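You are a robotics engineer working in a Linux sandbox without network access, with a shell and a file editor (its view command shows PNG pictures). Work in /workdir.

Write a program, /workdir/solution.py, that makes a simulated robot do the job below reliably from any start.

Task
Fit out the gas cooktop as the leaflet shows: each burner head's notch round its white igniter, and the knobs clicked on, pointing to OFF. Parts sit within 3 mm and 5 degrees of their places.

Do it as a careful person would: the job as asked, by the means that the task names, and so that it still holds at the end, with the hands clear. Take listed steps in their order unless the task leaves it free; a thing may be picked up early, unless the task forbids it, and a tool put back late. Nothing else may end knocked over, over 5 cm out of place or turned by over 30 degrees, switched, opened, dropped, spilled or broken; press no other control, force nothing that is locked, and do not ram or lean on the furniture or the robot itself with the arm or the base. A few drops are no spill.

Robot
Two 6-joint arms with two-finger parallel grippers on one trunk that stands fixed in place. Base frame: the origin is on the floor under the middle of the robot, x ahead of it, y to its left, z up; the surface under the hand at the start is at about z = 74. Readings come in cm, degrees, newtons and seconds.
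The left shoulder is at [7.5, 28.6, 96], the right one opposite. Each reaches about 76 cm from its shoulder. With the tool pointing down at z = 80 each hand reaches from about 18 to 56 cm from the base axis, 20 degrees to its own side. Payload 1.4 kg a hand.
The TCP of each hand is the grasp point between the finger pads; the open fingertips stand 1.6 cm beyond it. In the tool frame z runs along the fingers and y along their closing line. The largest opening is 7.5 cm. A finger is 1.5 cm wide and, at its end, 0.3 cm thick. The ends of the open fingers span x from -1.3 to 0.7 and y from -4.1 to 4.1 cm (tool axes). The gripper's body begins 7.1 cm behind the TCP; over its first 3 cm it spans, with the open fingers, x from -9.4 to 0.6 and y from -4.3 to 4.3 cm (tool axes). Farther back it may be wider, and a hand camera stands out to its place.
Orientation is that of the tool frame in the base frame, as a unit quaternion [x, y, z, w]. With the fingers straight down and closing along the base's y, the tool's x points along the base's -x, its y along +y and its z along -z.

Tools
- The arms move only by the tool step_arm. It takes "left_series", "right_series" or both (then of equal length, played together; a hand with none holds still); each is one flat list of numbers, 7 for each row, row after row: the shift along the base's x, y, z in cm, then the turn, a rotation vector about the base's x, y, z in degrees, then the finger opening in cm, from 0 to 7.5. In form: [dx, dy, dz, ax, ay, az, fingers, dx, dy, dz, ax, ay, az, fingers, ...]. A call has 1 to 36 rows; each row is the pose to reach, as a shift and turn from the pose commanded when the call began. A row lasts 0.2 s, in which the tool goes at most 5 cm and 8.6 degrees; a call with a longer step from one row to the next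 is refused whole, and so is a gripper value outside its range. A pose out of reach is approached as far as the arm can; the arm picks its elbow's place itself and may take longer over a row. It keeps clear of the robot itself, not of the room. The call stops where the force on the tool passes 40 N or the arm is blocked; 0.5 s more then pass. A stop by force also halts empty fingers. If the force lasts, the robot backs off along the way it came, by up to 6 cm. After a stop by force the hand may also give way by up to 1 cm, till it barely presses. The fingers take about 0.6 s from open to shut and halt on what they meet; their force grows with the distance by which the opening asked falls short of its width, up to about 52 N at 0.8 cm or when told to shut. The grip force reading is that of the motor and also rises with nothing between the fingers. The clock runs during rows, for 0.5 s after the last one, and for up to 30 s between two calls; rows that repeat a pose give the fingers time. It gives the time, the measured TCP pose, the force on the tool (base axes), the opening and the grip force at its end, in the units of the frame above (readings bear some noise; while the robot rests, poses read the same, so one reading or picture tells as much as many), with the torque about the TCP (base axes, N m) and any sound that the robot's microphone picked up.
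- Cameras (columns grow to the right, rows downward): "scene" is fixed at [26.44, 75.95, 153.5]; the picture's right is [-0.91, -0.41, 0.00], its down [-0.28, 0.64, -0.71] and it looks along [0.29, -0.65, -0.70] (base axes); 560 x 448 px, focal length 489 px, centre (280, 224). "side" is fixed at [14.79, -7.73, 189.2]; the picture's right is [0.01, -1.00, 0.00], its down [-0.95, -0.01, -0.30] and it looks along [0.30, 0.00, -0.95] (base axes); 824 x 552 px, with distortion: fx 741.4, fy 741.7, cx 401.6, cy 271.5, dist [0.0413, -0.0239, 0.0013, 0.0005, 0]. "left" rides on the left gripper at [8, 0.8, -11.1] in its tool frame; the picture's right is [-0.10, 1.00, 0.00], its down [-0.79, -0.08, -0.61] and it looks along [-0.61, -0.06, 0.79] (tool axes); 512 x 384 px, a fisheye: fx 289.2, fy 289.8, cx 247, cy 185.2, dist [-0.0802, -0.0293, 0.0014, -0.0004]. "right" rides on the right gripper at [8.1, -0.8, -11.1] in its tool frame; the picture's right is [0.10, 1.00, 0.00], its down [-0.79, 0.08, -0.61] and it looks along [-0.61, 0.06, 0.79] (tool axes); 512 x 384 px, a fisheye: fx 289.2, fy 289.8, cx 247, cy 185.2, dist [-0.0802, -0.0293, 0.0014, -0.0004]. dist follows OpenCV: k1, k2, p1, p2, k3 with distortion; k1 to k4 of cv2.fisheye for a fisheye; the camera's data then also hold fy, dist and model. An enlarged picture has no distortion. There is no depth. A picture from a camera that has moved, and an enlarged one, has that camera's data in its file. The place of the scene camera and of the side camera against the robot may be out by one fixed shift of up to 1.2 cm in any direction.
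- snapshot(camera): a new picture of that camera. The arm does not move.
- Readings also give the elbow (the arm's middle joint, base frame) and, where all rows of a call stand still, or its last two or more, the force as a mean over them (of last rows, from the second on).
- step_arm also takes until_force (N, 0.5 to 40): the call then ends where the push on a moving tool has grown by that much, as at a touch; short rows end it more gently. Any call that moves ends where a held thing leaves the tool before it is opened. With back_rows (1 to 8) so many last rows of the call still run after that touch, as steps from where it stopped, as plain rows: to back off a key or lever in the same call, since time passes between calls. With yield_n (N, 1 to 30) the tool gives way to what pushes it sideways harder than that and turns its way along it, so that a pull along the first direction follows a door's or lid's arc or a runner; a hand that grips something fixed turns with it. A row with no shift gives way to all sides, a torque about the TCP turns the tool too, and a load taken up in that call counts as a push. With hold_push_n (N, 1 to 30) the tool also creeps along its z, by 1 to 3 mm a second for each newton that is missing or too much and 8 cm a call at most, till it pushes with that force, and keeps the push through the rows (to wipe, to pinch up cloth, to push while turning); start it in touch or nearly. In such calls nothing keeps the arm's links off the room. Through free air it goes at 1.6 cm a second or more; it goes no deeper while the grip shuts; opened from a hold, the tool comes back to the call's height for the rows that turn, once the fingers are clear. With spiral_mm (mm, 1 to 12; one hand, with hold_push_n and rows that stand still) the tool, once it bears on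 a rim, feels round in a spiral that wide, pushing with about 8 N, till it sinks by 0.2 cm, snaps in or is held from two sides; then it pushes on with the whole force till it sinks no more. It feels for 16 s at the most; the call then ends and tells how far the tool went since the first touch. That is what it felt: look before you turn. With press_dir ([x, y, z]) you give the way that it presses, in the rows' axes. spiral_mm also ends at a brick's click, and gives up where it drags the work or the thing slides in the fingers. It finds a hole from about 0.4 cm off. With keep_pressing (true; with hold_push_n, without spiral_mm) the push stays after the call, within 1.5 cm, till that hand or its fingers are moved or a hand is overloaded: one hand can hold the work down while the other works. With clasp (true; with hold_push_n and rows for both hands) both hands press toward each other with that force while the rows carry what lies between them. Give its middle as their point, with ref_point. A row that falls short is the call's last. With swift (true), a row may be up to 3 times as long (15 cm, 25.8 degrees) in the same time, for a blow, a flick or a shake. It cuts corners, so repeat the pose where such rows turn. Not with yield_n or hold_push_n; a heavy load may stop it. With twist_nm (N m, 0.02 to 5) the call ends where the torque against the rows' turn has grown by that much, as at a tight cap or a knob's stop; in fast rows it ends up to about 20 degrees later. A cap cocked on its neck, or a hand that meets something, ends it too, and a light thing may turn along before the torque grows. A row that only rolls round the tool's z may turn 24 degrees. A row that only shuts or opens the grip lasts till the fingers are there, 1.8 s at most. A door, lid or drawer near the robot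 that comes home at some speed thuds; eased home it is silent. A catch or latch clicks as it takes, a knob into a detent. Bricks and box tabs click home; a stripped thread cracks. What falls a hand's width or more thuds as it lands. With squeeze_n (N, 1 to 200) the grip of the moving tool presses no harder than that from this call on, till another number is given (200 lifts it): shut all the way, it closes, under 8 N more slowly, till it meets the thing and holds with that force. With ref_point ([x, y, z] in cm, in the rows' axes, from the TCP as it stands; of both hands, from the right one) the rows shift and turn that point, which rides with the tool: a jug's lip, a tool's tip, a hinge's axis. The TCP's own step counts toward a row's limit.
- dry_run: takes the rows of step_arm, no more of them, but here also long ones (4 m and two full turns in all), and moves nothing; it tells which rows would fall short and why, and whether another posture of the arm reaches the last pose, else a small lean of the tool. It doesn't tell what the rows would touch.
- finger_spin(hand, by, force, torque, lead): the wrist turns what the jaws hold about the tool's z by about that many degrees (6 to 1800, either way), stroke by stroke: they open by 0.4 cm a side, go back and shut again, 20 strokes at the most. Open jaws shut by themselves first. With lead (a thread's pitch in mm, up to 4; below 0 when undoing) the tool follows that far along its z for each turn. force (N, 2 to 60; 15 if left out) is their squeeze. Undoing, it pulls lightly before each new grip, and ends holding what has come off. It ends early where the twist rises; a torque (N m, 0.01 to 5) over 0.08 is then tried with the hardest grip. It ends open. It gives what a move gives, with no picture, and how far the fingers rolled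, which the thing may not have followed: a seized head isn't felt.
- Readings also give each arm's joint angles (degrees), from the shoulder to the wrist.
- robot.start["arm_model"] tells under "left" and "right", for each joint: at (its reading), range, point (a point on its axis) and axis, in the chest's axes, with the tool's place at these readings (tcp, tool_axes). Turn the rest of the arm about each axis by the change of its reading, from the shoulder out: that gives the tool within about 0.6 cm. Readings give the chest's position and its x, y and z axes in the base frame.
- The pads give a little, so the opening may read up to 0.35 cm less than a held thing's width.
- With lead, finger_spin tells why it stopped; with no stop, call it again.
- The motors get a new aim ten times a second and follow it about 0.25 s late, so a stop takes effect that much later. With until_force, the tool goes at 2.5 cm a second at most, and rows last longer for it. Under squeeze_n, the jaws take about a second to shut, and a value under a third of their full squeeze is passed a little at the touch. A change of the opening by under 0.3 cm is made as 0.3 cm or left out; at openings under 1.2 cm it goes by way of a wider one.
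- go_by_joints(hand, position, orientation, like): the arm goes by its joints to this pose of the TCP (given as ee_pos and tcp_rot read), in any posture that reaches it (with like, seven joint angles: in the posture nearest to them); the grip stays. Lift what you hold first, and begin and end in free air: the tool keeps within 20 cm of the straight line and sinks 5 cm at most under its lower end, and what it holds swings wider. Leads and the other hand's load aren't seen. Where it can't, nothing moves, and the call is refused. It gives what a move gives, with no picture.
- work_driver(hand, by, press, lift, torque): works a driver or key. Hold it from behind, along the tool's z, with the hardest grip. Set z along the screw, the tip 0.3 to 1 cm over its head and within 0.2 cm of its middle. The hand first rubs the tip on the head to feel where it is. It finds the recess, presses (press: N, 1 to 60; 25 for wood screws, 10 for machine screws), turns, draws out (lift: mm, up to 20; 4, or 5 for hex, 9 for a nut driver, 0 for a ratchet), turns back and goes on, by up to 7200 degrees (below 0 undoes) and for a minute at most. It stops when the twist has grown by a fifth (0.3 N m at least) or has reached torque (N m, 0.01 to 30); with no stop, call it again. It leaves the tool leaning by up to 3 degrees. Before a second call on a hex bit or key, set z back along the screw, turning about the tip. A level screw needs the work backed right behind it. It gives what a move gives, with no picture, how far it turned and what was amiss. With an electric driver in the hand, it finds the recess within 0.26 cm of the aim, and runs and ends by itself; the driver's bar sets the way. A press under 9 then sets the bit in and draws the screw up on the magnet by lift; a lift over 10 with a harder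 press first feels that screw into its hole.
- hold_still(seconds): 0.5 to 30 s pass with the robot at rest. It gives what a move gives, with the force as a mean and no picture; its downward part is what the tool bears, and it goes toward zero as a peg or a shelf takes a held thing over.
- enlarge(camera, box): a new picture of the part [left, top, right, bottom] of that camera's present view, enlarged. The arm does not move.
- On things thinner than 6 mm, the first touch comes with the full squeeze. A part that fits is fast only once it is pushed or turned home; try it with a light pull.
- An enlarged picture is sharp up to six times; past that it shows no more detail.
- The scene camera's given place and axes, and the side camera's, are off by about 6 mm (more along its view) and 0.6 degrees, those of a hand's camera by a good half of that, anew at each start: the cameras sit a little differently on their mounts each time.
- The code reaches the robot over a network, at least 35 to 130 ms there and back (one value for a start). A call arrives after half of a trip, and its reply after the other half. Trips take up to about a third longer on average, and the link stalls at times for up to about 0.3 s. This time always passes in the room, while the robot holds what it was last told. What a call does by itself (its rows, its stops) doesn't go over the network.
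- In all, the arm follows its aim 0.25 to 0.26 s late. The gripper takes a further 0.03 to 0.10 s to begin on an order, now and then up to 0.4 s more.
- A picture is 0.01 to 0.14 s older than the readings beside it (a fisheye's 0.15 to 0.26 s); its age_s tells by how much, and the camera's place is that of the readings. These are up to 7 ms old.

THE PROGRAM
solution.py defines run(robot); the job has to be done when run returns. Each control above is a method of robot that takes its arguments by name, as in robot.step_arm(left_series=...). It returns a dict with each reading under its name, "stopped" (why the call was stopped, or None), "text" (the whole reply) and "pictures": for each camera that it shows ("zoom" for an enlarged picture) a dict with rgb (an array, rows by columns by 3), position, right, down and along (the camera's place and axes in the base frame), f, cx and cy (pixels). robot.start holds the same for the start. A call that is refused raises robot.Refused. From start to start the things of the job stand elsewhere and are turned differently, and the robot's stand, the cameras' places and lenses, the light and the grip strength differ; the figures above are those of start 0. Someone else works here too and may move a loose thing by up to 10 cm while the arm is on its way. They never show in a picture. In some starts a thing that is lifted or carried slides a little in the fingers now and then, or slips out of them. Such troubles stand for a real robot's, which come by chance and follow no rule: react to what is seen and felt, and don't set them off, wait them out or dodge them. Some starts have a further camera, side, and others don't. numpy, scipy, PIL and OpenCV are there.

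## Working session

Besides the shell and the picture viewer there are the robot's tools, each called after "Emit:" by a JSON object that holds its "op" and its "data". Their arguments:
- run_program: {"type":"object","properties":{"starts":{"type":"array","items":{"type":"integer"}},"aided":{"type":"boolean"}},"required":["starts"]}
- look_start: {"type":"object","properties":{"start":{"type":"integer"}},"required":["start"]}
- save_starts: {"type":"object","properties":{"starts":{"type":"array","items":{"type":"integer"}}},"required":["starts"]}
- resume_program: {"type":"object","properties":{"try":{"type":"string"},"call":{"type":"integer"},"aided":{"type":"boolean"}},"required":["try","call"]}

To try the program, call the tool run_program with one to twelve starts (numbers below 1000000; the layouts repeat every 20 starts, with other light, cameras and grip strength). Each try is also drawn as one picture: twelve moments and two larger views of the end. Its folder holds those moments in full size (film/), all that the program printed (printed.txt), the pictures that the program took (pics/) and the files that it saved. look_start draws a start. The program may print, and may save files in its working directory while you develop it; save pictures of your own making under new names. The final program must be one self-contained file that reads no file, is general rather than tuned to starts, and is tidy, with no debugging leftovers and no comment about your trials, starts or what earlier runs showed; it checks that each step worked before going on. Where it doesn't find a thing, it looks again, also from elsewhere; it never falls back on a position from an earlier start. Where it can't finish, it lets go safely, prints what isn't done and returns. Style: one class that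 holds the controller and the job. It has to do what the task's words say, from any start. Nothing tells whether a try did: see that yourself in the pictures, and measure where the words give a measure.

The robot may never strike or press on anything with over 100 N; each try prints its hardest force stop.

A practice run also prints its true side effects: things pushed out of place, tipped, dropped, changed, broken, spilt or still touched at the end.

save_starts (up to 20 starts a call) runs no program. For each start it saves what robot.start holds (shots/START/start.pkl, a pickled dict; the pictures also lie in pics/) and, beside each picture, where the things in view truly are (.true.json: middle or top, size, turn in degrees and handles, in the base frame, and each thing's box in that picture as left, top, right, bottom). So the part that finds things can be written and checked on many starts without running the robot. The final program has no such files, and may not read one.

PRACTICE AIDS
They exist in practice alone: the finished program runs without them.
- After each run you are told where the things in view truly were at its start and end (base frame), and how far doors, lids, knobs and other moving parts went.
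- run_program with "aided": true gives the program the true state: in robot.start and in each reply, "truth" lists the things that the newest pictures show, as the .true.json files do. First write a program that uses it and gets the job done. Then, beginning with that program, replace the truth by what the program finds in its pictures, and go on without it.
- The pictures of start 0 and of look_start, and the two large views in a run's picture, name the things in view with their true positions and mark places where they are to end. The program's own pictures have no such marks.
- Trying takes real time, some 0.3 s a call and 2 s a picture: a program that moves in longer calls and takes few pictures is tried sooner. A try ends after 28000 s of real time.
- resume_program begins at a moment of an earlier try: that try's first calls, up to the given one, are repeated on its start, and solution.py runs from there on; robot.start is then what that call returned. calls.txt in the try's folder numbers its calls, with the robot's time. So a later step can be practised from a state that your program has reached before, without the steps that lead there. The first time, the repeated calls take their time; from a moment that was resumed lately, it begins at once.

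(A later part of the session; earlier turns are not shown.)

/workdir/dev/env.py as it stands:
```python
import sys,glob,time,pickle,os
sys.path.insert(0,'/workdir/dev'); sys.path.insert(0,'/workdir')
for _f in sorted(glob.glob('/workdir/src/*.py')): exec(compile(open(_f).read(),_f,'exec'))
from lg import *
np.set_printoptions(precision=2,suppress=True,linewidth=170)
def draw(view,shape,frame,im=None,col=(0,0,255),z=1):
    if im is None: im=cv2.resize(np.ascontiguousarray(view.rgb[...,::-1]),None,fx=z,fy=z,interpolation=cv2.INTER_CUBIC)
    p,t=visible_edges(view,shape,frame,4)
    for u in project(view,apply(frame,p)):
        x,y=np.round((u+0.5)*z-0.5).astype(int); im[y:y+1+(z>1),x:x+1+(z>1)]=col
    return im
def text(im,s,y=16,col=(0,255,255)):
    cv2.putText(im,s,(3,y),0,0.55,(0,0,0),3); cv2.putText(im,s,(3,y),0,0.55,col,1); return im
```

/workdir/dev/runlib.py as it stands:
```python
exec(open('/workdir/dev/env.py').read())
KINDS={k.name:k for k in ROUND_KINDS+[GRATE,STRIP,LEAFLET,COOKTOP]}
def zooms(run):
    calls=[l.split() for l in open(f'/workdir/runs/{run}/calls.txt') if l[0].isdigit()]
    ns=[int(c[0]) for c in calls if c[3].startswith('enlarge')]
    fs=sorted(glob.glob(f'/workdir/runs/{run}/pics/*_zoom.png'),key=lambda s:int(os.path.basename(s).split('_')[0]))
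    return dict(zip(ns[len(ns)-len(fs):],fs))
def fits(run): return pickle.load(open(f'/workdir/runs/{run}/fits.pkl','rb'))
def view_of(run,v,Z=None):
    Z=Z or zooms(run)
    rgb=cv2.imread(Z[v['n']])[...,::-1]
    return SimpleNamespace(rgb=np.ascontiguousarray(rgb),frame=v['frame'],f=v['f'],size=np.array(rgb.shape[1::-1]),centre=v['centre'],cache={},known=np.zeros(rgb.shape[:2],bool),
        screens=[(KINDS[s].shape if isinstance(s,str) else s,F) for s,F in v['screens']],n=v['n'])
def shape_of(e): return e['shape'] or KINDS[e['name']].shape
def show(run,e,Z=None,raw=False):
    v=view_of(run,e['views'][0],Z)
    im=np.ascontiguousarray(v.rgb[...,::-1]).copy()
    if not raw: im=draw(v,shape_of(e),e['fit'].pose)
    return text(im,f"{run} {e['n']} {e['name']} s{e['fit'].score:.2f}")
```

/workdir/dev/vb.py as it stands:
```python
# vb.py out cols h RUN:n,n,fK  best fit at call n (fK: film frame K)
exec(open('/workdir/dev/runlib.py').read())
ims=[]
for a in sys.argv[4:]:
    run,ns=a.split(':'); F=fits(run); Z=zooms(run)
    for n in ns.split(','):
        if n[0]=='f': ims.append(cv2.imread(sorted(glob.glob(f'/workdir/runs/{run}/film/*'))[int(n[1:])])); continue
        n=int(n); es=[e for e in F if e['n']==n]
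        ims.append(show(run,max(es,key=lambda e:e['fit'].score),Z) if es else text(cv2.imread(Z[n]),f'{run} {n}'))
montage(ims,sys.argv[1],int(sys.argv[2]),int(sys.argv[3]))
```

Emit:
{"op": "run_program", "data": {"starts": [800,801,802,803,804,805,806,807,808,809,813,817], "aided": true}}

```text
start 800: the program ran to its end; ended at 1271 s after 768 calls; force stops 1, the hardest at 49 N; side effects: none; picture: runs/032_start800/film.png
truly, at the start (base frame, cm): large burner head middle [45.7, 24.8, 75.2], turned 43.0 degrees; large flame ring middle [52.1, -43.1, 74.7], turned -129.0 degrees; large burner cap middle [41.5, -35.1, 74.7], turned 114.0 degrees; burner grate middle [78.0, 32.6, 76.9], turned 19.0 degrees; small burner head middle [41.3, 0.5, 75.2], turned 128.0 degrees; small flame ring middle [40.3, -15.1, 74.7], turned 81.0 degrees; small burner cap middle [52.4, -28.5, 74.7], turned 87.0 degrees; burner grate middle [76.7, -40.6, 76.9], turned 22.0 degrees; control knob middle [59.7, 31.7, 75.2], turned -60.0 degrees; control knob middle [43.2, 41.5, 75.2], turned -172.0 degrees
truly, at the end (base frame, cm): large burner head middle [62.6, 8.0, 78.9], turned -90.0 degrees; large flame ring middle [62.7, 8.0, 80.3], turned -57.0 degrees; large burner cap middle [62.7, 8.0, 81.1], turned 107.0 degrees; burner grate middle [62.5, 8.0, 80.5], turned 0.0 degrees; small burner head middle [62.5, -12.1, 78.9], turned -90.0 degrees; small flame ring middle [62.5, -12.2, 80.3], turned 137.0 degrees; small burner cap middle [62.4, -12.2, 81.1], turned 69.0 degrees; burner grate middle [62.6, -12.0, 80.5], turned 0.0 degrees; control knob middle [50.2, -6.5, 78.9], turned -90.0 degrees; control knob middle [50.2, 2.5, 78.9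], turned -90.0 degrees
T: the small burner cap is not where it was
T: the left row 7 (left hand): the force on the tool passed its limit at 49 N (the readings are from after the stop)
T: the burner grate cannot be lined up
T: the burner grate has shifted too far in the fingers

start 801: the program ran to its end; ended at 1165 s after 710 calls; force stops 0; side effects: none; picture: runs/032_start801/film.png
truly, at the start (base frame, cm): large burner head middle [57.0, 24.6, 75.2], turned 143.0 degrees; large flame ring middle [45.3, -26.8, 74.7], turned -179.0 degrees; large burner cap middle [55.9, -32.2, 74.7], turned 29.0 degrees; burner grate middle [80.2, 31.7, 76.9], turned -170.0 degrees; small burner head middle [47.2, 38.5, 75.2], turned 143.0 degrees; small flame ring middle [61.5, -48.2, 74.7], turned -6.0 degrees; small burner cap middle [39.0, -0.7, 74.7], turned 149.0 degrees; burner grate middle [78.5, -42.2, 76.9], turned -99.0 degrees; control knob middle [55.5, 37.0, 75.2], turned 124.0 degrees; control knob middle [66.3, 37.9, 75.2], turned 176.0 degrees
truly, at the end (base frame, cm): large burner head middle [62.6, 8.0, 78.9], turned -90.0 degrees; large flame ring middle [62.6, 8.0, 80.3], turned -141.0 degrees; large burner cap middle [62.7, 8.0, 81.1], turned 143.0 degrees; burner grate middle [62.6, 8.0, 80.5], turned -180.0 degrees; small burner head middle [62.5, -12.0, 78.9], turned -90.0 degrees; small flame ring middle [62.5, -12.0, 80.3], turned 57.0 degrees; small burner cap middle [62.6, -12.0, 81.1], turned -161.0 degrees; burner grate middle [62.6, -12.0, 80.5], turned -90.0 degrees; control knob middle [50.2, 2.5, 78.9], turned -89.0 degrees; control knob middle [50.2, -6.5, 78.9], turned -90.0 degrees

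start 802: the program ran to its end; ended at 1309 s after 804 calls; force stops 0; side effects: none; picture: runs/032_start802/film.png
truly, at the start (base frame, cm): large burner head middle [35.1, 22.7, 75.2], turned 69.0 degrees; large flame ring middle [34.1, 5.8, 74.7], turned -45.0 degrees; large burner cap middle [30.6, -35.0, 74.7], turned 9.0 degrees; burner grate middle [65.0, 34.7, 76.9], turned 96.0 degrees; small burner head middle [32.0, 41.1, 75.2], turned 80.0 degrees; small flame ring middle [63.1, -28.6, 74.7], turned 81.0 degrees; small burner cap middle [30.4, -15.7, 74.7], turned -138.0 degrees; burner grate middle [77.9, -31.8, 76.9], turned -6.0 degrees; control knob middle [68.9, 18.8, 75.2], turned -155.0 degrees; control knob middle [34.8, 30.7, 75.2], turned -88.0 degrees
truly, at the end (base frame, cm): 
T: the left row 3 (left hand): the held thing left the tool
T: the right row 4 (right hand): the held thing left the tool

start 803: the program ran to its end; ended at 1107 s after 693 calls; force stops 1, the hardest at 45 N; side effects: none; picture: runs/032_start803/film.png
truly, at the start (base frame, cm): large burner head middle [36.6, 14.0, 75.2], turned 34.0 degrees; large flame ring middle [37.7, -27.0, 74.7], turned 99.0 degrees; large burner cap middle [60.4, -14.5, 74.7], turned -36.0 degrees; burner grate middle [65.0, 56.7, 76.9], turned 61.0 degrees; small burner head middle [27.4, 47.8, 75.2], turned 35.0 degrees; small flame ring middle [37.0, -4.6, 74.7], turned -30.0 degrees; small burner cap middle [48.8, -16.8, 74.7], turned 121.0 degrees; burner grate middle [59.9, -31.6, 76.9], turned 86.0 degrees; control knob middle [41.7, 49.6, 75.2], turned 71.0 degrees; control knob middle [28.6, 21.1,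 75.2], turned 54.0 degrees
truly, at the end (base frame, cm): large burner head middle [57.5, 23.0, 78.9], turned -91.0 degrees; large flame ring middle [57.5, 23.0, 80.3], turned 89.0 degrees; large burner cap middle [57.5, 23.0, 81.1], turned -48.0 degrees; burner grate middle [57.6, 23.0, 80.5], turned 90.0 degrees; small burner head middle [57.6, 3.0, 78.9], turned -90.0 degrees; small flame ring middle [57.6, 3.1, 80.3], turned 14.0 degrees; small burner cap middle [57.6, 3.1, 81.1], turned 92.0 degrees; burner grate middle [57.7, 3.0, 80.5], turned 90.0 degrees; control knob middle [45.2, 17.5, 78.9], turned -91.0 degrees; control knob middle [45.2, 8.5, 78.9], turned -91.0 degrees
T: the left row 3 (left hand): the held thing left the tool
T: the small flame ring is not where it was
T: the right row 5 (right hand): the held thing left the tool
T: the left row 1 (left hand): the force on the tool passed its limit at 45 N (the readings are from after the stop)

start 804: the program ran to its end; ended at 891 s after 573 calls; force stops 0; side effects: none; picture: runs/032_start804/film.png
truly, at the start (base frame, cm): large burner head middle [42.8, 28.2, 75.3], turned 162.0 degrees; large flame ring middle [56.8, -37.1, 74.7], turned -85.0 degrees; large burner cap middle [61.2, -46.4, 74.7], turned -100.0 degrees; burner grate middle [74.4, 44.0, 76.9], turned -69.0 degrees; small burner head middle [31.0, 36.1, 75.2], turned 138.0 degrees; small flame ring middle [55.2, -20.4, 74.7], turned 159.0 degrees; small burner cap middle [37.5, -1.7, 74.7], turned 143.0 degrees; burner grate middle [76.6, -28.4, 76.9], turned -84.0 degrees; control knob middle [38.3, 11.6, 75.2], turned 117.0 degrees; control knob middle [49.3, 47.4, 75.2], turned 43.0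 degrees
truly, at the end (base frame, cm): large burner head middle [57.5, 13.0, 78.9], turned -90.0 degrees; large flame ring middle [57.6, 13.0, 80.3], turned -39.0 degrees; large burner cap middle [57.6, 13.1, 81.1], turned -88.0 degrees; burner grate middle [57.5, 13.0, 80.5], turned -90.0 degrees; small burner head middle [57.5, -7.0, 78.9], turned -90.0 degrees; small flame ring middle [57.5, -7.0, 80.3], turned 152.0 degrees; small burner cap middle [57.5, -7.0, 81.1], turned 171.0 degrees; burner grate middle [57.6, -6.9, 80.5], turned -90.0 degrees; control knob middle [45.2, -1.5, 78.9], turned -90.0 degrees; control knob middle [45.2, 7.5, 78.9], turned -92.0 degrees

start 805: the program ran to its end; ended at 1282 s after 793 calls; force stops 0; side effects: none; picture: runs/032_start805/film.png
truly, at the start (base frame, cm): large burner head middle [53.4, 35.0, 75.3], turned 54.0 degrees; large flame ring middle [52.2, -41.3, 74.7], turned -83.0 degrees; large burner cap middle [43.9, -36.2, 74.7], turned -99.0 degrees; burner grate middle [75.9, 40.7, 76.9], turned 129.0 degrees; small burner head middle [34.0, 19.8, 75.2], turned -18.0 degrees; small flame ring middle [68.4, -22.9, 74.7], turned -172.0 degrees; small burner cap middle [42.4, -11.0, 74.7], turned 30.0 degrees; burner grate middle [76.7, -36.4, 76.9], turned 15.0 degrees; control knob middle [69.4, 26.1, 75.2], turned -93.0 degrees; control knob middle [40.6, 23.5, 75.2], turned -11.0 degrees
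truly, at the end (base frame, cm): large burner head middle [62.6, 13.0, 78.9], turned -90.0 degrees; large flame ring middle [62.7, 13.0, 80.3], turned 18.0 degrees; large burner cap middle [62.7, 13.0, 81.1], turned -18.0 degrees; burner grate middle [62.6, 13.0, 80.5], turned 90.0 degrees; small burner head middle [62.5, -7.0, 78.9], turned -90.0 degrees; small flame ring middle [62.5, -7.0, 80.3], turned 161.0 degrees; small burner cap middle [62.5, -7.0, 81.1], turned -15.0 degrees; burner grate middle [62.5, -7.0, 80.5], turned 0.0 degrees; control knob middle [50.2, -1.5, 78.9], turned -89.0 degrees; control knob middle [50.2, 7.5, 78.9], turned -90.0 degrees
T: the fingers do not get round the large burner head
T: the left row 2 (left hand): the force on the tool changed by as much as was asked; the commanded pose now lies on the row's line, as far along as the tool got

start 806: the program ran to its end; ended at 1228 s after 763 calls; force stops 0; side effects: none; picture: runs/032_start806/film.png
truly, at the start (base frame, cm): large burner head middle [41.5, 24.9, 75.3], turned 124.0 degrees; large flame ring middle [32.8, -2.3, 74.7], turned -71.0 degrees; large burner cap middle [47.8, -27.0, 74.7], turned 152.0 degrees; burner grate middle [63.4, 39.5, 76.9], turned 13.0 degrees; small burner head middle [29.1, 7.0, 75.2], turned 91.0 degrees; small flame ring middle [28.6, -22.4, 74.7], turned 111.0 degrees; small burner cap middle [48.4, -39.4, 74.7], turned 143.0 degrees; burner grate middle [69.5, -41.8, 76.9], turned -35.0 degrees; control knob middle [67.8, 23.7, 75.2], turned -16.0 degrees; control knob middle [52.3, 26.4, 75.2], turned 170.0 degrees
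truly, at the end (base frame, cm): large burner head middle [57.6, 8.0, 78.9], turned -90.0 degrees; large flame ring middle [57.6, 8.1, 80.3], turned -163.0 degrees; large burner cap middle [57.7, 8.1, 81.1], turned 157.0 degrees; burner grate middle [57.5, 7.9, 80.5], turned 0.0 degrees; small burner head middle [57.5, -12.1, 78.9], turned -90.0 degrees; small flame ring middle [57.5, -12.0, 80.3], turned 36.0 degrees; small burner cap middle [57.5, -12.1, 81.1], turned -157.0 degrees; burner grate middle [57.6, -12.1, 80.5], turned 0.0 degrees; control knob middle [45.2, -6.5, 78.9], turned -90.0 degrees; control knob middle [45.2, 2.5, 78.9], turned -90.0 degrees
T: the small flame ring is not where it was
T: the small flame ring is not where it was
T: the small flame ring is not where it was
T: the small flame ring is not where it was
T: the control knob is not where it was

start 807: the program ran to its end; ended at 1107 s after 718 calls; force stops 0; side effects: none; picture: runs/032_start807/film.png
truly, at the start (base frame, cm): large burner head middle [35.4, -6.1, 75.2], turned 100.0 degrees; large flame ring middle [37.8, -15.7, 74.7], turned -8.0 degrees; large burner cap middle [42.7, -43.0, 74.7], turned -144.0 degrees; burner grate middle [69.6, 34.9, 76.9], turned 74.0 degrees; small burner head middle [28.9, 18.9, 75.2], turned -125.0 degrees; small flame ring middle [34.5, -27.8, 74.7], turned -70.0 degrees; small burner cap middle [51.2, -29.8, 74.7], turned 53.0 degrees; burner grate middle [69.3, -37.3, 76.9], turned 143.0 degrees; control knob middle [51.4, 22.9, 75.2], turned -160.0 degrees; control knob middle [46.3, 38.4, 75.2], turned 71.0 degrees
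truly, at the end (base frame, cm): large burner head middle [57.6, 8.0, 78.9], turned -90.0 degrees; large flame ring middle [57.7, 8.0, 80.3], turned 15.0 degrees; large burner cap middle [57.7, 8.1, 81.1], turned -140.0 degrees; burner grate middle [57.6, 8.0, 80.5], turned 90.0 degrees; small burner head middle [57.5, -12.0, 78.9], turned -90.0 degrees; small flame ring middle [57.5, -11.9, 80.3], turned -111.0 degrees; small burner cap middle [57.6, -12.0, 81.1], turned 147.0 degrees; burner grate middle [57.6, -12.1, 80.5], turned -180.0 degrees; control knob middle [45.2, 2.5, 78.9], turned -89.0 degrees; control knob middle [45.2, -6.5, 78.9], turned -90.0 degrees
T: it is not seen how the control knob is turned

start 808: the program ran to its end; ended at 1245 s after 744 calls; force stops 0; side effects: none; picture: runs/032_start808/film.png
truly, at the start (base frame, cm): large burner head middle [33.4, 32.9, 75.2], turned -82.0 degrees; large flame ring middle [33.0, -29.1, 74.7], turned -88.0 degrees; large burner cap middle [55.3, -48.5, 74.7], turned -117.0 degrees; burner grate middle [76.3, 30.6, 76.9], turned -175.0 degrees; small burner head middle [51.6, 29.7, 75.2], turned -58.0 degrees; small flame ring middle [42.9, -41.6, 74.7], turned -74.0 degrees; small burner cap middle [36.3, -18.9, 74.7], turned 73.0 degrees; burner grate middle [76.7, -48.6, 76.9], turned 10.0 degrees; control knob middle [57.8, 19.2, 75.2], turned -74.0 degrees; control knob middle [60.7, 29.2, 75.2], turned 147.0 degrees
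truly, at the end (base frame, cm): large burner head middle [57.6, 3.0, 78.9], turned -91.0 degrees; large flame ring middle [57.6, 3.1, 80.3], turned -51.0 degrees; large burner cap middle [57.7, 3.2, 81.1], turned -6.0 degrees; burner grate middle [57.5, 3.1, 80.5], turned -180.0 degrees; small burner head middle [57.5, -17.0, 78.9], turned -90.0 degrees; small flame ring middle [57.6, -16.9, 80.3], turned -97.0 degrees; small burner cap middle [57.6, -16.9, 81.1], turned 89.0 degrees; burner grate middle [57.6, -17.0, 80.5], turned 0.0 degrees; control knob middle [45.2, -11.5, 78.9], turned -90.0 degrees; control knob middle [45.2, -2.5, 78.9], turned -90.0 degrees
T: the burner grate has shifted too far in the fingers

start 809: the program ran to its end; ended at 1174 s after 733 calls; force stops 0; side effects: none; picture: runs/032_start809/film.png
truly, at the start (base frame, cm): large burner head middle [34.7, 0.4, 75.2], turned -126.0 degrees; large flame ring middle [27.9, -11.6, 74.7], turned -60.0 degrees; large burner cap middle [53.1, -38.2, 74.7], turned -111.0 degrees; burner grate middle [70.0, 32.3, 76.9], turned -38.0 degrees; small burner head middle [35.1, 24.2, 75.2], turned -15.0 degrees; small flame ring middle [46.3, -55.4, 74.7], turned -143.0 degrees; small burner cap middle [39.6, -44.1, 74.7], turned -162.0 degrees; burner grate middle [75.0, -49.7, 76.9], turned -155.0 degrees; control knob middle [68.2, -9.7, 75.2], turned -169.0 degrees; control knob middle [32.9, 9.1, 75.2], turned -93.0 degrees
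truly, at the end (base frame, cm): large burner head middle [57.5, 3.0, 78.9], turned -90.0 degrees; large flame ring middle [57.6, 3.1, 80.3], turned -140.0 degrees; large burner cap middle [57.6, 3.1, 81.1], turned -139.0 degrees; burner grate middle [57.6, 3.0, 80.5], turned 0.0 degrees; small burner head middle [57.5, -17.0, 78.9], turned -90.0 degrees; small flame ring middle [57.5, -16.9, 80.3], turned -126.0 degrees; small burner cap middle [57.6, -17.0, 81.1], turned -129.0 degrees; burner grate middle [57.6, -17.0, 80.5], turned 180.0 degrees; control knob middle [45.2, -11.5, 78.9], turned -90.0 degrees; control knob middle [45.2, -2.5, 78.9], turned -90.0 degrees
T: the burner grate is not where it was

start 813: the program ran to its end; ended at 1217 s after 756 calls; force stops 0; side effects: none; picture: runs/032_start813/film.png
truly, at the start (base frame, cm): large burner head middle [31.9, 12.8, 75.2], turned -3.0 degrees; large flame ring middle [29.3, -4.7, 74.7], turned 159.0 degrees; large burner cap middle [59.9, -20.6, 74.7], turned -176.0 degrees; burner grate middle [67.6, 51.2, 76.9], turned -121.0 degrees; small burner head middle [47.5, 47.5, 75.3], turned -130.0 degrees; small flame ring middle [52.5, -38.2, 74.7], turned -38.0 degrees; small burner cap middle [37.0, 4.0, 74.7], turned -93.0 degrees; burner grate middle [78.8, -28.4, 76.9], turned -161.0 degrees; control knob middle [41.3, 40.6, 75.2], turned 88.0 degrees; control knob middle [28.0, 26.2, 75.2], turned 29.0 degrees
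truly, at the end (base frame, cm): large burner head middle [57.6, 18.0, 78.9], turned -90.0 degrees; large flame ring middle [57.6, 18.0, 80.3], turned -121.0 degrees; large burner cap middle [57.6, 18.0, 81.1], turned -42.0 degrees; burner grate middle [57.5, 18.0, 80.5], turned -90.0 degrees; small burner head middle [57.5, -2.0, 78.9], turned -90.0 degrees; small flame ring middle [57.5, -2.0, 80.3], turned 30.0 degrees; small burner cap middle [57.5, -2.0, 81.1], turned -43.0 degrees; burner grate middle [57.4, -2.0, 80.5], turned 180.0 degrees; control knob middle [45.2, 12.5, 78.9], turned -90.0 degrees; control knob middle [45.2, 3.5, 78.9], turned -90.0 degrees
T: the burner grate has shifted too far in the fingers

start 817: the program ran to its end; ended at 1233 s after 763 calls; force stops 0; side effects: none; picture: runs/032_start817/film.png
truly, at the start (base frame, cm): large burner head middle [49.9, 37.0, 75.3], turned -100.0 degrees; large flame ring middle [36.9, 3.1, 74.7], turned -169.0 degrees; large burner cap middle [65.7, -36.9, 74.7], turned -3.0 degrees; burner grate middle [65.5, 41.0, 76.9], turned 16.0 degrees; small burner head middle [46.7, 52.4, 75.2], turned -26.0 degrees; small flame ring middle [53.1, -35.2, 74.7], turned 5.0 degrees; small burner cap middle [32.4, -22.2, 74.7], turned 115.0 degrees; burner grate middle [61.6, -21.9, 76.9], turned -102.0 degrees; control knob middle [31.4, 10.3, 75.2], turned -132.0 degrees; control knob middle [30.9, 32.0, 75.2], turned -171.0 degrees
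truly, at the end (base frame, cm): 
T: the large burner cap is not where it was
T: it is not seen how the control knob is turned
```

```bash
cd /workdir; for s in 802 817; do echo == $s; grep -E "=>" runs/032_start$s/notes.txt | grep True | cut -c1-190; tail -12 runs/032_start$s/notes.txt | cut -c1-160; tail -3 runs/032_start$s/calls.txt; done; for s in 800 803; do echo == $s; grep -n -B22 "passed its limit" runs/032_start$s/notes.txt | head -26 | cut -c1-200; done
```

```text
== 802
[121]   => [('large burner head', '(57.66,12.89,77.69 y0.4 l0.1)', True, 'truth[-0.06  0.11 -0.04] y0 l0')]
[259]   => [('small burner head', '(57.63,-7.18,77.68 y0.1 l0.0)', True, 'truth[-0.13  0.08 -0.03] y0 l0')]
[317]   => [('large flame ring', '(57.53,12.88,79.69 y150.3 l0.0)', True, 'truth[-0.03  0.12 -0.04] y-87 l180')]
[367]   => [('small flame ring', '(57.68,-7.16,79.69 y160.1 l0.1)', True, 'truth[-0.18  0.16 -0.04] y169 l0')]
[418]   => [('large burner cap', '(57.69,13.00,80.40 y-118.8 l0.4)', True, 'truth[-0.19 -0.    0.  ] y-165 l1')]
[497]   => [('small burner cap', '(57.59,-7.15,80.39 y70.8 l0.3)', True, 'truth[-27.19  -8.55  -6.39] y-48 l0')]
[627]   => [('burner grate', '(57.69,12.79,77.62 y0.3 l0.2)', True, 'truth[ 7.32 21.91 -3.57] y-174 l0')]
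[701]   => [('burner grate', '(57.56,-6.99,77.55 y90.2 l0.3)', True, 'truth[ 20.32 -24.81  -3.5 ] y84 l0')]
[761]   => [('control knob', '(45.23,7.33,77.73 y-0.3 l0.2)', True, 'truth[-10.43  23.37  -3.75] y2 l0')]
[795]   => [('control knob', '(45.18,-1.61,77.84 y0.5 l0.5)', True, 'truth[23.71 20.42 -3.85] y-65 l0')]
[794]     ~l n3 d[0.   0.   3.76] r0.0 got[ 0.09 -0.02  3.24] F[ 0.   0.2 -0.3] w5.31/0.0   
[795]    find control knob s0.77 c341 d[0.06 0.02 0.16] r[0.4 0.1 0.4] 0.4s
[795]    yaw 0 ev20.1
[795]    find cooktop s0.69 c80 d[ 0.02 -0.06  0.16] r[-0.2 -0.2 -0. ] 0.2s
[795]    err [ 0.32  0.96 -0.44] [3.99 1.99 0.05]
[795]   => [('control knob', '(45.18,-1.61,77.84 y0.5 l0.5)', True, 'truth[23.71 20.42 -3.85] y-65 l0')]
[795] check_seats
[795]  travel left T(-4.00,60.00,94.00 h108.0 t0.0)
[796]    ~l n2 d[0.   0.   1.67] r0.0 got[ 0.01 -0.03  1.75] F[ 0.5 -1.2 -1.1] w5.31/0.0   
[797]    ~l n25 d[-18.6   57.14   4.6 ] r90.3 got[-18.73  57.33   4.67] F[-0.7 -0.7  0. ] w5.31/0.0   
[798]    ~l n12 d[-30.11   5.98   4.19] r58.4 got[-29.98   5.71   4.27] F[-0.1  0.9  0.2] w5.31/0.1   
[804] END 2228s real, cpu 262s
802 1308.1 s enlarge
803 1308.5 s enlarge
804 1308.7 s enlarge
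== 817
[101]   => [('large burner head', '(58.00,18.17,77.68 y-0.2 l0.1)', True, 'truth[-0.6  -0.17 -0.03] y0 l0')]
[172]   => [('small burner head', '(58.11,-1.90,77.68 y0.3 l0.0)', True, 'truth[-0.51 -0.2  -0.03] y0 l0')]
[226]   => [('large flame ring', '(58.06,18.09,79.68 y129.5 l0.1)', True, 'truth[-0.56 -0.18 -0.03] y-27 l0')]
[306]   => [('small flame ring', '(57.99,-1.89,79.71 y59.3 l0.4)', True, 'truth[-0.49 -0.21 -0.06] y123 l180')]
[407]   => [('large burner cap', '(58.03,18.20,80.37 y100.0 l0.0)', True, 'truth[-0.53 -0.2   0.03] y-76 l0')]
[490]   => [('small burner cap', '(58.05,-1.65,80.39 y29.4 l0.1)', True, 'truth[-0.55 -0.25  0.01] y86 l1')]
[543]   => [('burner grate', '(58.01,18.23,77.61 y0.1 l0.2)', True, 'truth[ 7.49 22.76 -3.56] y106 l0')]
[574]   => [('burner grate', '(58.07,-1.88,77.63 y89.6 l0.2)', True, 'truth[ -7.66 -31.44  -3.57] y-44 l0')]
[631]   => [('control knob', '(45.60,12.62,77.85 y0.3 l0.7)', True, 'truth[-14.22  -2.32  -3.87] y-42 l0')]
[754]   => [('control knob', '(45.61,3.69,77.78 y-0.6 l0.4)', True, 'truth[-14.21   6.61  -3.8 ] y-42 l0')]
[753]     ~l n2 d[0.   0.   0.62] r0.0 got[-0.03  0.    0.62] F[ 0.6  0.5 -1.4] w5.26/0.1   
[754]    find control knob s0.78 c344 d[ 0.05 -0.04  0.25] r[-0.2  0.  -0.2] 0.7s
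[754]    yaw 0 ev20.1
[754]    find cooktop s0.76 c80 d[ 0.19 -0.01  0.17] r[-0.4 -0.4  0.2] 0.3s
[754]    err [0.31 0.04 0.12] [ 1.45 -1.02  0.01]
[754]   => [('control knob', '(45.61,3.69,77.78 y-0.6 l0.4)', True, 'truth[-14.21   6.61  -3.8 ] y-42 l0')]
[754] check_seats
[754]  travel left T(-4.00,60.00,94.00 h108.0 t0.0)
[755]    ~l n2 d[0.   0.   1.21] r0.0 got[-0.04 -0.03  1.19] F[ 0.6 -0.3 -1.6] w5.26/0.0   
[756]    ~l n25 d[-22.07  51.63   5.91] r69.3 got[-22.1   51.72   6.16] F[-1.  -0.7 -0.8] w5.26/0.1   
[757]    ~l n11 d[-27.32   4.51   4.12] r40.8 got[-27.25   4.54   4.15] F[ 0.5 -1.9 -0.7] w5.26/0.0   
[763] END 2147s real, cpu 283s
761 1232.2 s enlarge
762 1232.4 s enlarge
763 1232.6 s enlarge
== 800
1115-[497]    err [-0.82 -1.5  -0.26] [-1.43  0.47  1.09]
1116-[497]   line_up (62.07,6.45,77.60 y0.1 l0.0) 0.71
1117-[498]     ~l n8 d[-0.06 -0.4  -5.78] r6.9 got[ 0.09 -0.31 -5.5 ] F[ 0.3 -0.4 -3.8] w0.69/52.1   
1118-[499]     find burner grate s0.71 c238 d[-0.4   0.01 -0.58] r[-0.1  4.7 -0.1] 0.6s
1119-[499]     held (61.84,6.56,78.34 y-0.4 l4.4) in tool [1.27 0.01 9.64] [-0.88 -0.   -0.47] truth[0.44 1.45 0.12] y89 l4
1120-[499]     find cooktop s0.57 c142 d[-0.01  0.01 -0.11] r[0.  0.1 0.2] 0.8s
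1121-[499]     err [-0.79 -1.49 -0.17] [-1.46  0.37  0.93]
1122-[500]     ~l n7 d[-0.26 -0.15 -0.72] r4.3 got[-0.14 -0.25 -0.8 ] F[ 0.1  0.3 -3. ] w0.69/52.0   
1123-[501]     find burner grate s0.71 c224 d[-0.29 -0.02 -0.32] r[-0.   2.9 -0. ] 0.2s
1124-[501]     held (61.94,6.35,77.97 y0.2 l2.4) in tool [ 1.69 -0.01  9.53] [-0.91 -0.   -0.42] truth[ 0.44  1.55 -0.02] y90 l2
1125-[501]     find cooktop s0.57 c115 d[-0.06 -0.05  0.01] r[0.1 0.1 0. ] 0.2s
1126-[501]     err [-0.73 -1.42 -0.2 ] [-1.53  0.28  0.89]
1127-[502]     ~l n7 d[-0.17  0.06  0.04] r2.3 got[0.37 0.02 0.76] F[-0.9  0.1 -2.2] w0.69/51.9   
1128-[503]     find burner grate s0.57 c147 d[-0.05  0.01 -0.91] r[0.  6.4 0.1] 2.5s
1129-[503]     held (62.75,6.46,78.36 y0.5 l4.7) in tool [2.53 0.   9.88] [-0.95 -0.   -0.32] truth[-0.09  1.53  0.1 ] y90 l6
1130-[503]     find cooktop s0.62 c188 d[-0.04 -0.01 -0.11] r[0.  0.2 0.1] 0.7s
1131-[503]     err [-0.7  -1.4  -0.12] [-1.57  0.12  0.81]
1132-[504]     ~l n7 d[-1.21  0.02 -0.81] r4.5 got[-1.62 -0.2  -0.92] F[-22.6  -0.2   7.6] w0.69/51.7   
1133-[505]     find burner grate s0.71 c239 d[-0.43  0.03 -0.27] r[-0.   1.4  0.4] 0.2s
1134-[505]     held (61.15,6.30,77.83 y0.7 l2.1) in tool [2.93 0.04 9.56] [-0.96 -0.   -0.29] truth[0.15 1.2  0.13] y90 l2
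1135-[505]     find cooktop s0.62 c192 d[ 0.13  0.29 -0.08] r[0.  0.1 0. ] 0.2s
1136-[505]     err [-0.83 -1.69 -0.05] [-1.58  0.06  0.78]
1137:[506]     ~l n7 d[0.84 0.53 0.12] r2.1 got[-0.08  0.11 -0.23] F[-7.7 -1.8  1.8] w0.69/51.9  stopped in row 7 (left hand): the force on the tool passed its limit at 49 N (the readings are from aft
1138:[506]    !! TROUBLE in line_up the left arm was stopped: stopped in row 7 (left hand): the force on the tool passed its limit at 49 N (the readings are from after the stop); the commanded pose is
== 803
1330-[581]  check_table
1331-[582]  next_move move 3.7 left T(42.05,48.96,77.01 h100.5 t15.0) -> T(45.47,17.12,80.71 h-60.1 t15.0) final=True
1332-[582]  approach left control knob T(-0.12,0.22,3.01 h-60.0 t15.0)
1333-[582]   travel right T(-4.00,-60.00,94.00 h-108.0 t0.0)
1334-[583]     ~r n2 d[0.   0.   0.62] r0.0 got[ 0.07 -0.1   0.44] F[ 0.2  0.1 -0.4] w2.78/0.0   
1335-[584]     ~r n25 d[-19.56 -54.09   2.75] r57.5 got[-19.39 -54.1    3.06] F[-0.7 -0.1  0.7] w2.78/0.1   
1336-[585]     ~r n19 d[-39.91  -8.66   3.47] r60.7 got[-40.18  -8.59   3.49] F[ 0.1  2.  -0.3] w2.78/0.0   
1337-[586]    ~l n2 d[0. 0. 0.] r0.0 got[-0.05 -0.03  0.03] F[ 1.1 -0.8  0.1] w5.28/0.0   
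1338-[586]   travel left T(42.05,48.96,77.01 h100.5 t15.0)
1339-[587]     ~l n21 d[ 45.95 -11.35 -13.56] r17.1 got[ 45.93 -11.58 -13.49] F[-1.9 -0.4  0.5] w5.28/0.0   
1340-[588]    find control knob s0.82 c311 d[ 0.35 -0.28 -0.47] r[-0.4 -0.8 -0.4] 0.5s
1341-[588]    yaw 0 ev13.2
1342-[588]    err [ 0.36 -1.64 -0.21] [-3.48  4.15 -1.34]
1343-[588]  pick left control knob T(-0.12,0.22,3.01 h-60.0 t15.0)
1344-[589]    ~l n7 d[-0.14  0.52 -2.31] r1.5 got[-0.2   0.51 -2.26] F[0.  0.5 0. ] w5.28/0.0   
1345-[590]    find control knob s0.76 c493 d[ 0.09 -0.07 -0.03] r[-0.   0.1  0.2] 0.3s
1346-[590]    yaw 0 ev16.9
1347-[590]    err [ 0.43 -1.73 -0.19] [-3.48  4.28 -1.34]
1348-[591]    ~l n2 d[-0.02  0.11 -1.92] r0.3 got[ 0.01  0.12 -1.88] F[-1.   0.3  4.9] w5.28/0.1 {'until_force': 15}  
1349-[592]    find control knob s0.73 c487 d[ 0.09 -0.1  -0.06] r[0. 0. 0.] 0.4s
1350-[592]    yaw 0 ev14.6
1351-[592]    err [ 0.49 -1.85 -0.13] [-3.47  4.28 -1.34]
1352:[593]    ~l n2 d[0. 0. 0.] r0.0 got[0.15 0.01 0.17] F[ 0.7 -0.5  5. ] w3.22/57.8  stopped in row 1 (left hand): the force on the tool passed its limit at 45 N (the readings are from after the sto
1353:[593]   !! TROUBLE in pick the left arm was stopped: stopped in row 1 (left hand): the force on the tool passed its limit at 45 N (the readings are from after the stop); the commanded pose is now
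```

```bash
cd /workdir && python3 - <<'E'
exec(open('/workdir/dev/runlib.py').read())
ims=[cv2.imread(f'runs/032_start{s}/film.png')[600:] for s in (802,817)]
cv2.imwrite('tmp/a.png',np.vstack(ims))
E
```

```text
(no output)
```

View /workdir/tmp/a.png

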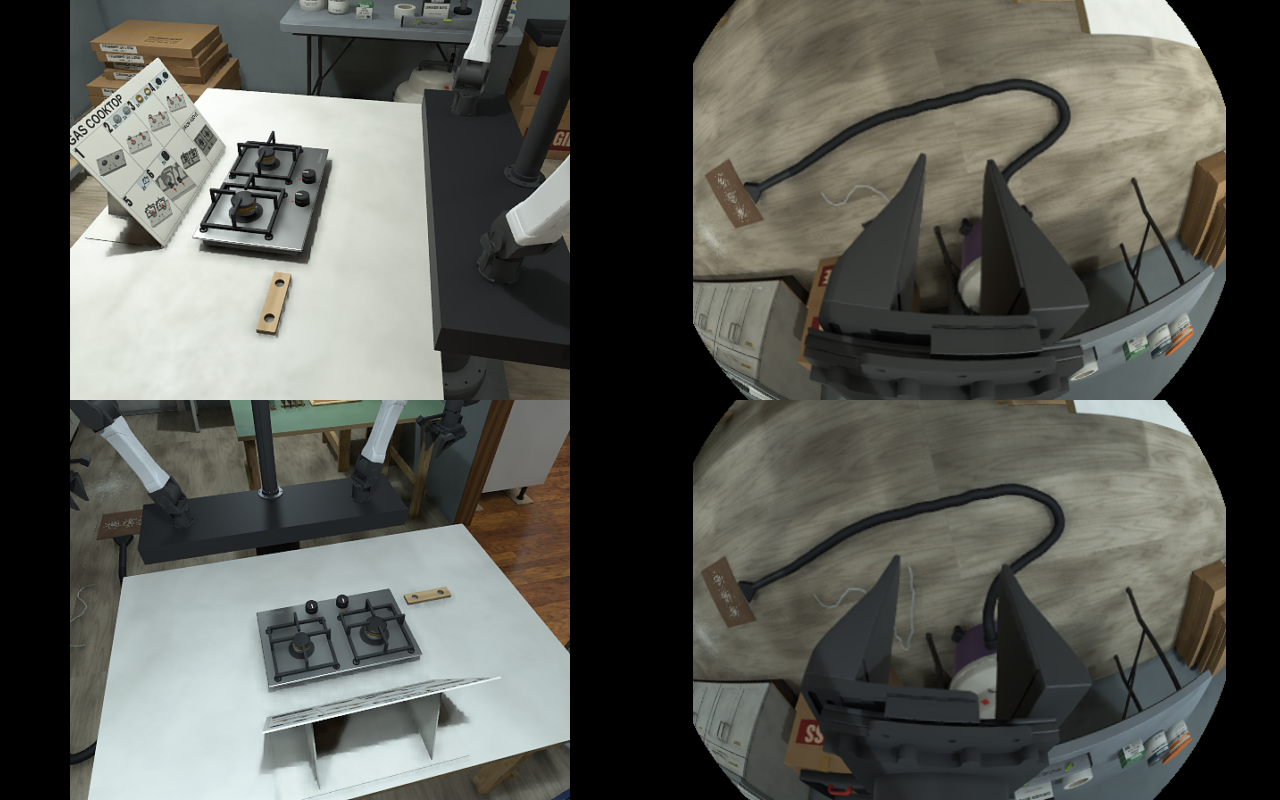

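```bash
cd /workdir && sed -n 1352,1385p runs/032_start803/notes.txt | cut -c1-260; grep -n -B14 -A3 "passed its limit" runs/027*/notes.txt | grep -v TROUBLE | cut -c1-230 | head -50; python3 dev/vb.py tmp/a.png 3 480 032_start803:588,590,592
```

```text
[593]    ~l n2 d[0. 0. 0.] r0.0 got[0.15 0.01 0.17] F[ 0.7 -0.5  5. ] w3.22/57.8  stopped in row 1 (left hand): the force on the tool passed its limit at 45 N (the readings are from after the stop); the commanded pose is now the measured one stops so far: 1, t
[593]   !! TROUBLE in pick the left arm was stopped: stopped in row 1 (left hand): the force on the tool passed its limit at 45 N (the readings are from after the stop); the commanded pose is now the measured one 
[593]  recover
[594]    ~r n1 d[0 0 0] r0.0 got[0. 0. 0.] F[-0.1  0.6 -0.2] w2.78/0.1 {'seconds': 1.0}  stops so far: 1, the hardest at 45 N
[594]   set_down (36.00,42.00,74.00 y150.0 l0.0)
[594]    travel left T(36.06,41.63,77.10 h89.9 t15.2)
[595]      ~l n3 d[0.   0.   3.44] r0.0 got[-0.05 -0.1   3.18] F[ 0.5  0.7 -1.1] w3.22/57.8   stops so far: 1, the hardest at 45 N
[596]      ~l n4 d[-5.87 -7.64  0.83] r10.2 got[-5.85 -7.56  1.  ] F[0.6 0.9 0.8] w7.46/0.1   stops so far: 1, the hardest at 45 N
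[596]     DROP control knob row 4 (36.33,41.53,78.34 y150.4 l0.8)
[597]      ~l n2 d[0. 0. 2.] r0.0 got[0.03 0.13 1.97] F[-0.4  0.2 -0.5] w7.46/0.0   stops so far: 1, the hardest at 45 N
[598]      ~l n2 d[0. 0. 0.] r0.0 got[ 0.01 -0.05  0.05] F[-0.2 -0.3 -0.8] w0.0/43.0   stops so far: 1, the hardest at 45 N
[598]     !! TROUBLE in travel fd 
[598]   give_up_held
[599]    ~l n3 d[0. 0. 4.] r0.0 got[-0.05 -0.01  3.89] F[-0.2  0.  -0.6] w0.0/43.3   stops so far: 1, the hardest at 45 N
[599]  check_table
[600]   unconfirmed [('control knob', '(36.38,41.62,80.36 y150.3 l0.8)', True)]
[600]   travel left T(-4.00,60.00,94.00 h108.0 t0.0)
[601]     ~l n18 d[-40.07  18.22   7.22] r23.5 got[-40.08  18.04   7.23] F[ 0.9 -0.8 -0.7] w0.0/43.3   stops so far: 1, the hardest at 45 N
[601]   unconfirmed [('control knob', '(36.38,41.62,80.36 y150.3 l0.8)', True)]
[601]   survey side [1] [1]
[603]     find control knob s0.76 c155 d[-0.03 -0.15  0.16] r[ 0.4  1.3 -0.1] 0.2s
[603]     yaw 150 ev17.7
[603]     find control knob s0.49 c68 d[-0.26 -0.28 -0.82] r[-6.5  2.3  0.6] 0.2s
[603]     yaw 0 ev0.0
[603]     find control knob s0.54 c57 d[-0.15  0.01  0.38] r[12.8 10.3  0. ] 0.1s
[603]     yaw 0 ev0.0
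[603]     find control knob s0.56 c120 d[0.53 0.05 0.59] r[ -1.  -12.3  -0.1] 0.2s
[603]     yaw -166 ev7.0
[603]     find control knob s0.80 c163 d[ 1.27 -0.07 -0.09] r[ -1.1 -36.    4.8] 0.4s
[603]     yaw 0 ev18.1
[603]     find control knob s0.56 c57 d[-0.19  0.01  0.32] r[-6.4  8.  -0. ] 0.1s
[603]     yaw 0 ev0.0
[603]     find control knob s0.49 c67 d[-0.68 -0.2  -0.69] r[-4.1  5.3  0.4] 0.3s
[603]     yaw 0 ev0.0
runs/027_start221/notes.txt-1265-[549]     ~l n5 d[ 0.    0.   -0.15] r0.0 got[-0.04  0.   -0.05] F[-2.   2.1 24.1] w3.43/57.5   
runs/027_start221/notes.txt-1266-[550]     ~l n5 d[ 0.    0.   -0.15] r0.0 got[-0.05  0.02 -0.06] F[-2.6  2.1 24.8] w3.43/57.7   
runs/027_start221/notes.txt-1267-[551]     ~l n5 d[ 0.    0.   -0.15] r0.0 got[0.05 0.   0.  ] F[-4.8  3.  27.4] w3.43/57.6   
runs/027_start221/notes.txt-1268-[552]     ~l n5 d[ 0.    0.   -0.15] r0.0 got[-0.09  0.07 -0.14] F[-4.7  3.  28.6] w3.43/58.5   
runs/027_start221/notes.txt-1269-[553]     ~l n5 d[ 0.    0.   -0.15] r0.0 got[-0.08 -0.02 -0.11] F[-3.4  2.9 28.8] w3.43/57.5   
runs/027_start221/notes.txt-1270-[554]     ~l n5 d[ 0.    0.   -0.15] r0.0 got[-0.01  0.06 -0.11] F[-4.6  2.7 28.7] w3.43/57.3   
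runs/027_start221/notes.txt-1271-[555]     ~l n5 d[ 0.    0.   -0.15] r0.0 got[-0.04 -0.01 -0.15] F[-5.5  3.1 28.6] w3.43/57.8   
runs/027_start221/notes.txt-1272-[556]     ~l n5 d[ 0.    0.   -0.15] r0.0 got[-0.05  0.05 -0.13] F[-4.   2.8 30. ] w3.43/57.7   
runs/027_start221/notes.txt-1273-[557]     ~l n5 d[ 0.    0.   -0.15] r0.0 got[-0.04 -0.03 -0.09] F[-5.   2.4 31.8] w3.43/57.9   
runs/027_start221/notes.txt-1274-[558]     ~l n5 d[ 0.    0.   -0.15] r0.0 got[ 0.04  0.04 -0.03] F[-6.5  3.8 31. ] w3.43/57.6   
runs/027_start221/notes.txt-1275-[559]     ~l n5 d[ 0.    0.   -0.15] r0.0 got[-0.03 -0.03 -0.02] F[-4.8  2.5 33.9] w3.43/57.5   
runs/027_start221/notes.txt-1276-[560]     ~l n5 d[ 0.    0.   -0.15] r0.0 got[-0.01  0.02 -0.03] F[-7.3  4.3 35.8] w3.43/57.3   
runs/027_start221/notes.txt-1277-[561]     ~l n5 d[ 0.    0.   -0.15] r0.0 got[-0.02 -0.01 -0.03] F[-5.8  4.  37.2] w3.43/57.8   
runs/027_start221/notes.txt-1278-[562]     ~l n5 d[ 0.    0.   -0.15] r0.0 got[ 0.   -0.02 -0.06] F[-6.4  3.4 38.5] w3.43/58.1   
runs/027_start221/notes.txt:1279:[563]     ~l n5 d[ 0.    0.   -0.15] r0.0 got[ 0.27 -0.19  1.14] F[-0.4  1.2 14.8] w3.43/58.2  stopped in row 2 (left hand): the force on the tool passed its limit at 42 N (the readings are from af
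runs/027_start221/notes.txt-1280-[564]     find control knob s0.61 c262 d[0.02 0.01 0.01] r[0.2 0.2 0.3] 0.4s
runs/027_start221/notes.txt-1281-[564]     yaw 0 ev20.1
runs/027_start221/notes.txt-1282-[564]     held (49.78,2.94,77.51 y-0.6 l0.6) in tool [-0.24 -0.04  1.86] [ 0.01  0.   -1.  ] truth[ 0.42 -0.55  0.27] y0 l1
--
runs/027_start233/notes.txt-855-[370]   travel left T(42.02,39.34,77.01 h99.6 t15.0)
runs/027_start233/notes.txt-856-[371]     ~l n23 d[ 45.97 -20.68 -13.51] r16.9 got[ 45.89 -20.71 -13.38] F[-0.5  0.  -0.1] w5.27/0.1   
runs/027_start233/notes.txt-857-[372]    find control knob s0.72 c257 d[ 0.07 -0.31 -0.04] r[-2.8  0.3 -1.1] 0.3s
runs/027_start233/notes.txt-858-[372]    yaw 0 ev18.6
runs/027_start233/notes.txt-859-[372]    err [ 0.78 -1.73 -0.07] [-1.8   2.53  0.37]
runs/027_start233/notes.txt-860-[372]  pick left control knob T(-0.04,0.25,3.01 h-80.0 t15.0)
runs/027_start233/notes.txt-861-[373]    ~l n7 d[-0.05  0.01 -1.96] r3.0 got[-0.06 -0.09 -2.04] F[-0.5  0.   0.2] w5.27/0.0   
runs/027_start233/notes.txt-862-[374]    find control knob s0.71 c454 d[-0.04  0.07  0.03] r[0.  0.1 0.2] 0.5s
runs/027_start233/notes.txt-863-[374]    yaw 0 ev18.4
runs/027_start233/notes.txt-864-[374]    err [ 0.76 -1.66 -0.1 ] [-1.75  2.65  0.37]
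runs/027_start233/notes.txt-865-[375]    ~l n2 d[ 0.04  0.03 -1.72] r0.3 got[ 0.12  0.08 -1.64] F[ 0.5 -0.5  0.1] w5.27/0.0 {'until_force': 15}  
runs/027_start233/notes.txt-866-[376]    find control knob s0.69 c446 d[ 0.02 -0.02  0.02] r[-0.   0.   0.1] 0.6s
runs/027_start233/notes.txt-867-[376]    yaw 0 ev17.0
runs/027_start233/notes.txt-868-[376]    err [ 0.78 -1.68 -0.12] [-1.77  2.67  0.37]
runs/027_start233/notes.txt:869:[377]    ~l n2 d[0. 0. 0.] r0.0 got[0.09 0.03 0.06] F[0.8 0.2 2.1] w3.21/54.2  stopped in row 1 (left hand): the force on the tool passed its limit at 40 N (the readings are from after the stop); th
runs/027_start233/notes.txt-871-[377]  recover
runs/027_start233/notes.txt-872-[377]   set_down (36.00,42.00,74.00 y170.0 l0.0)
runs/027_start233/notes.txt-873-[377]    travel left T(36.10,41.76,77.07 h89.8 t15.0)
```

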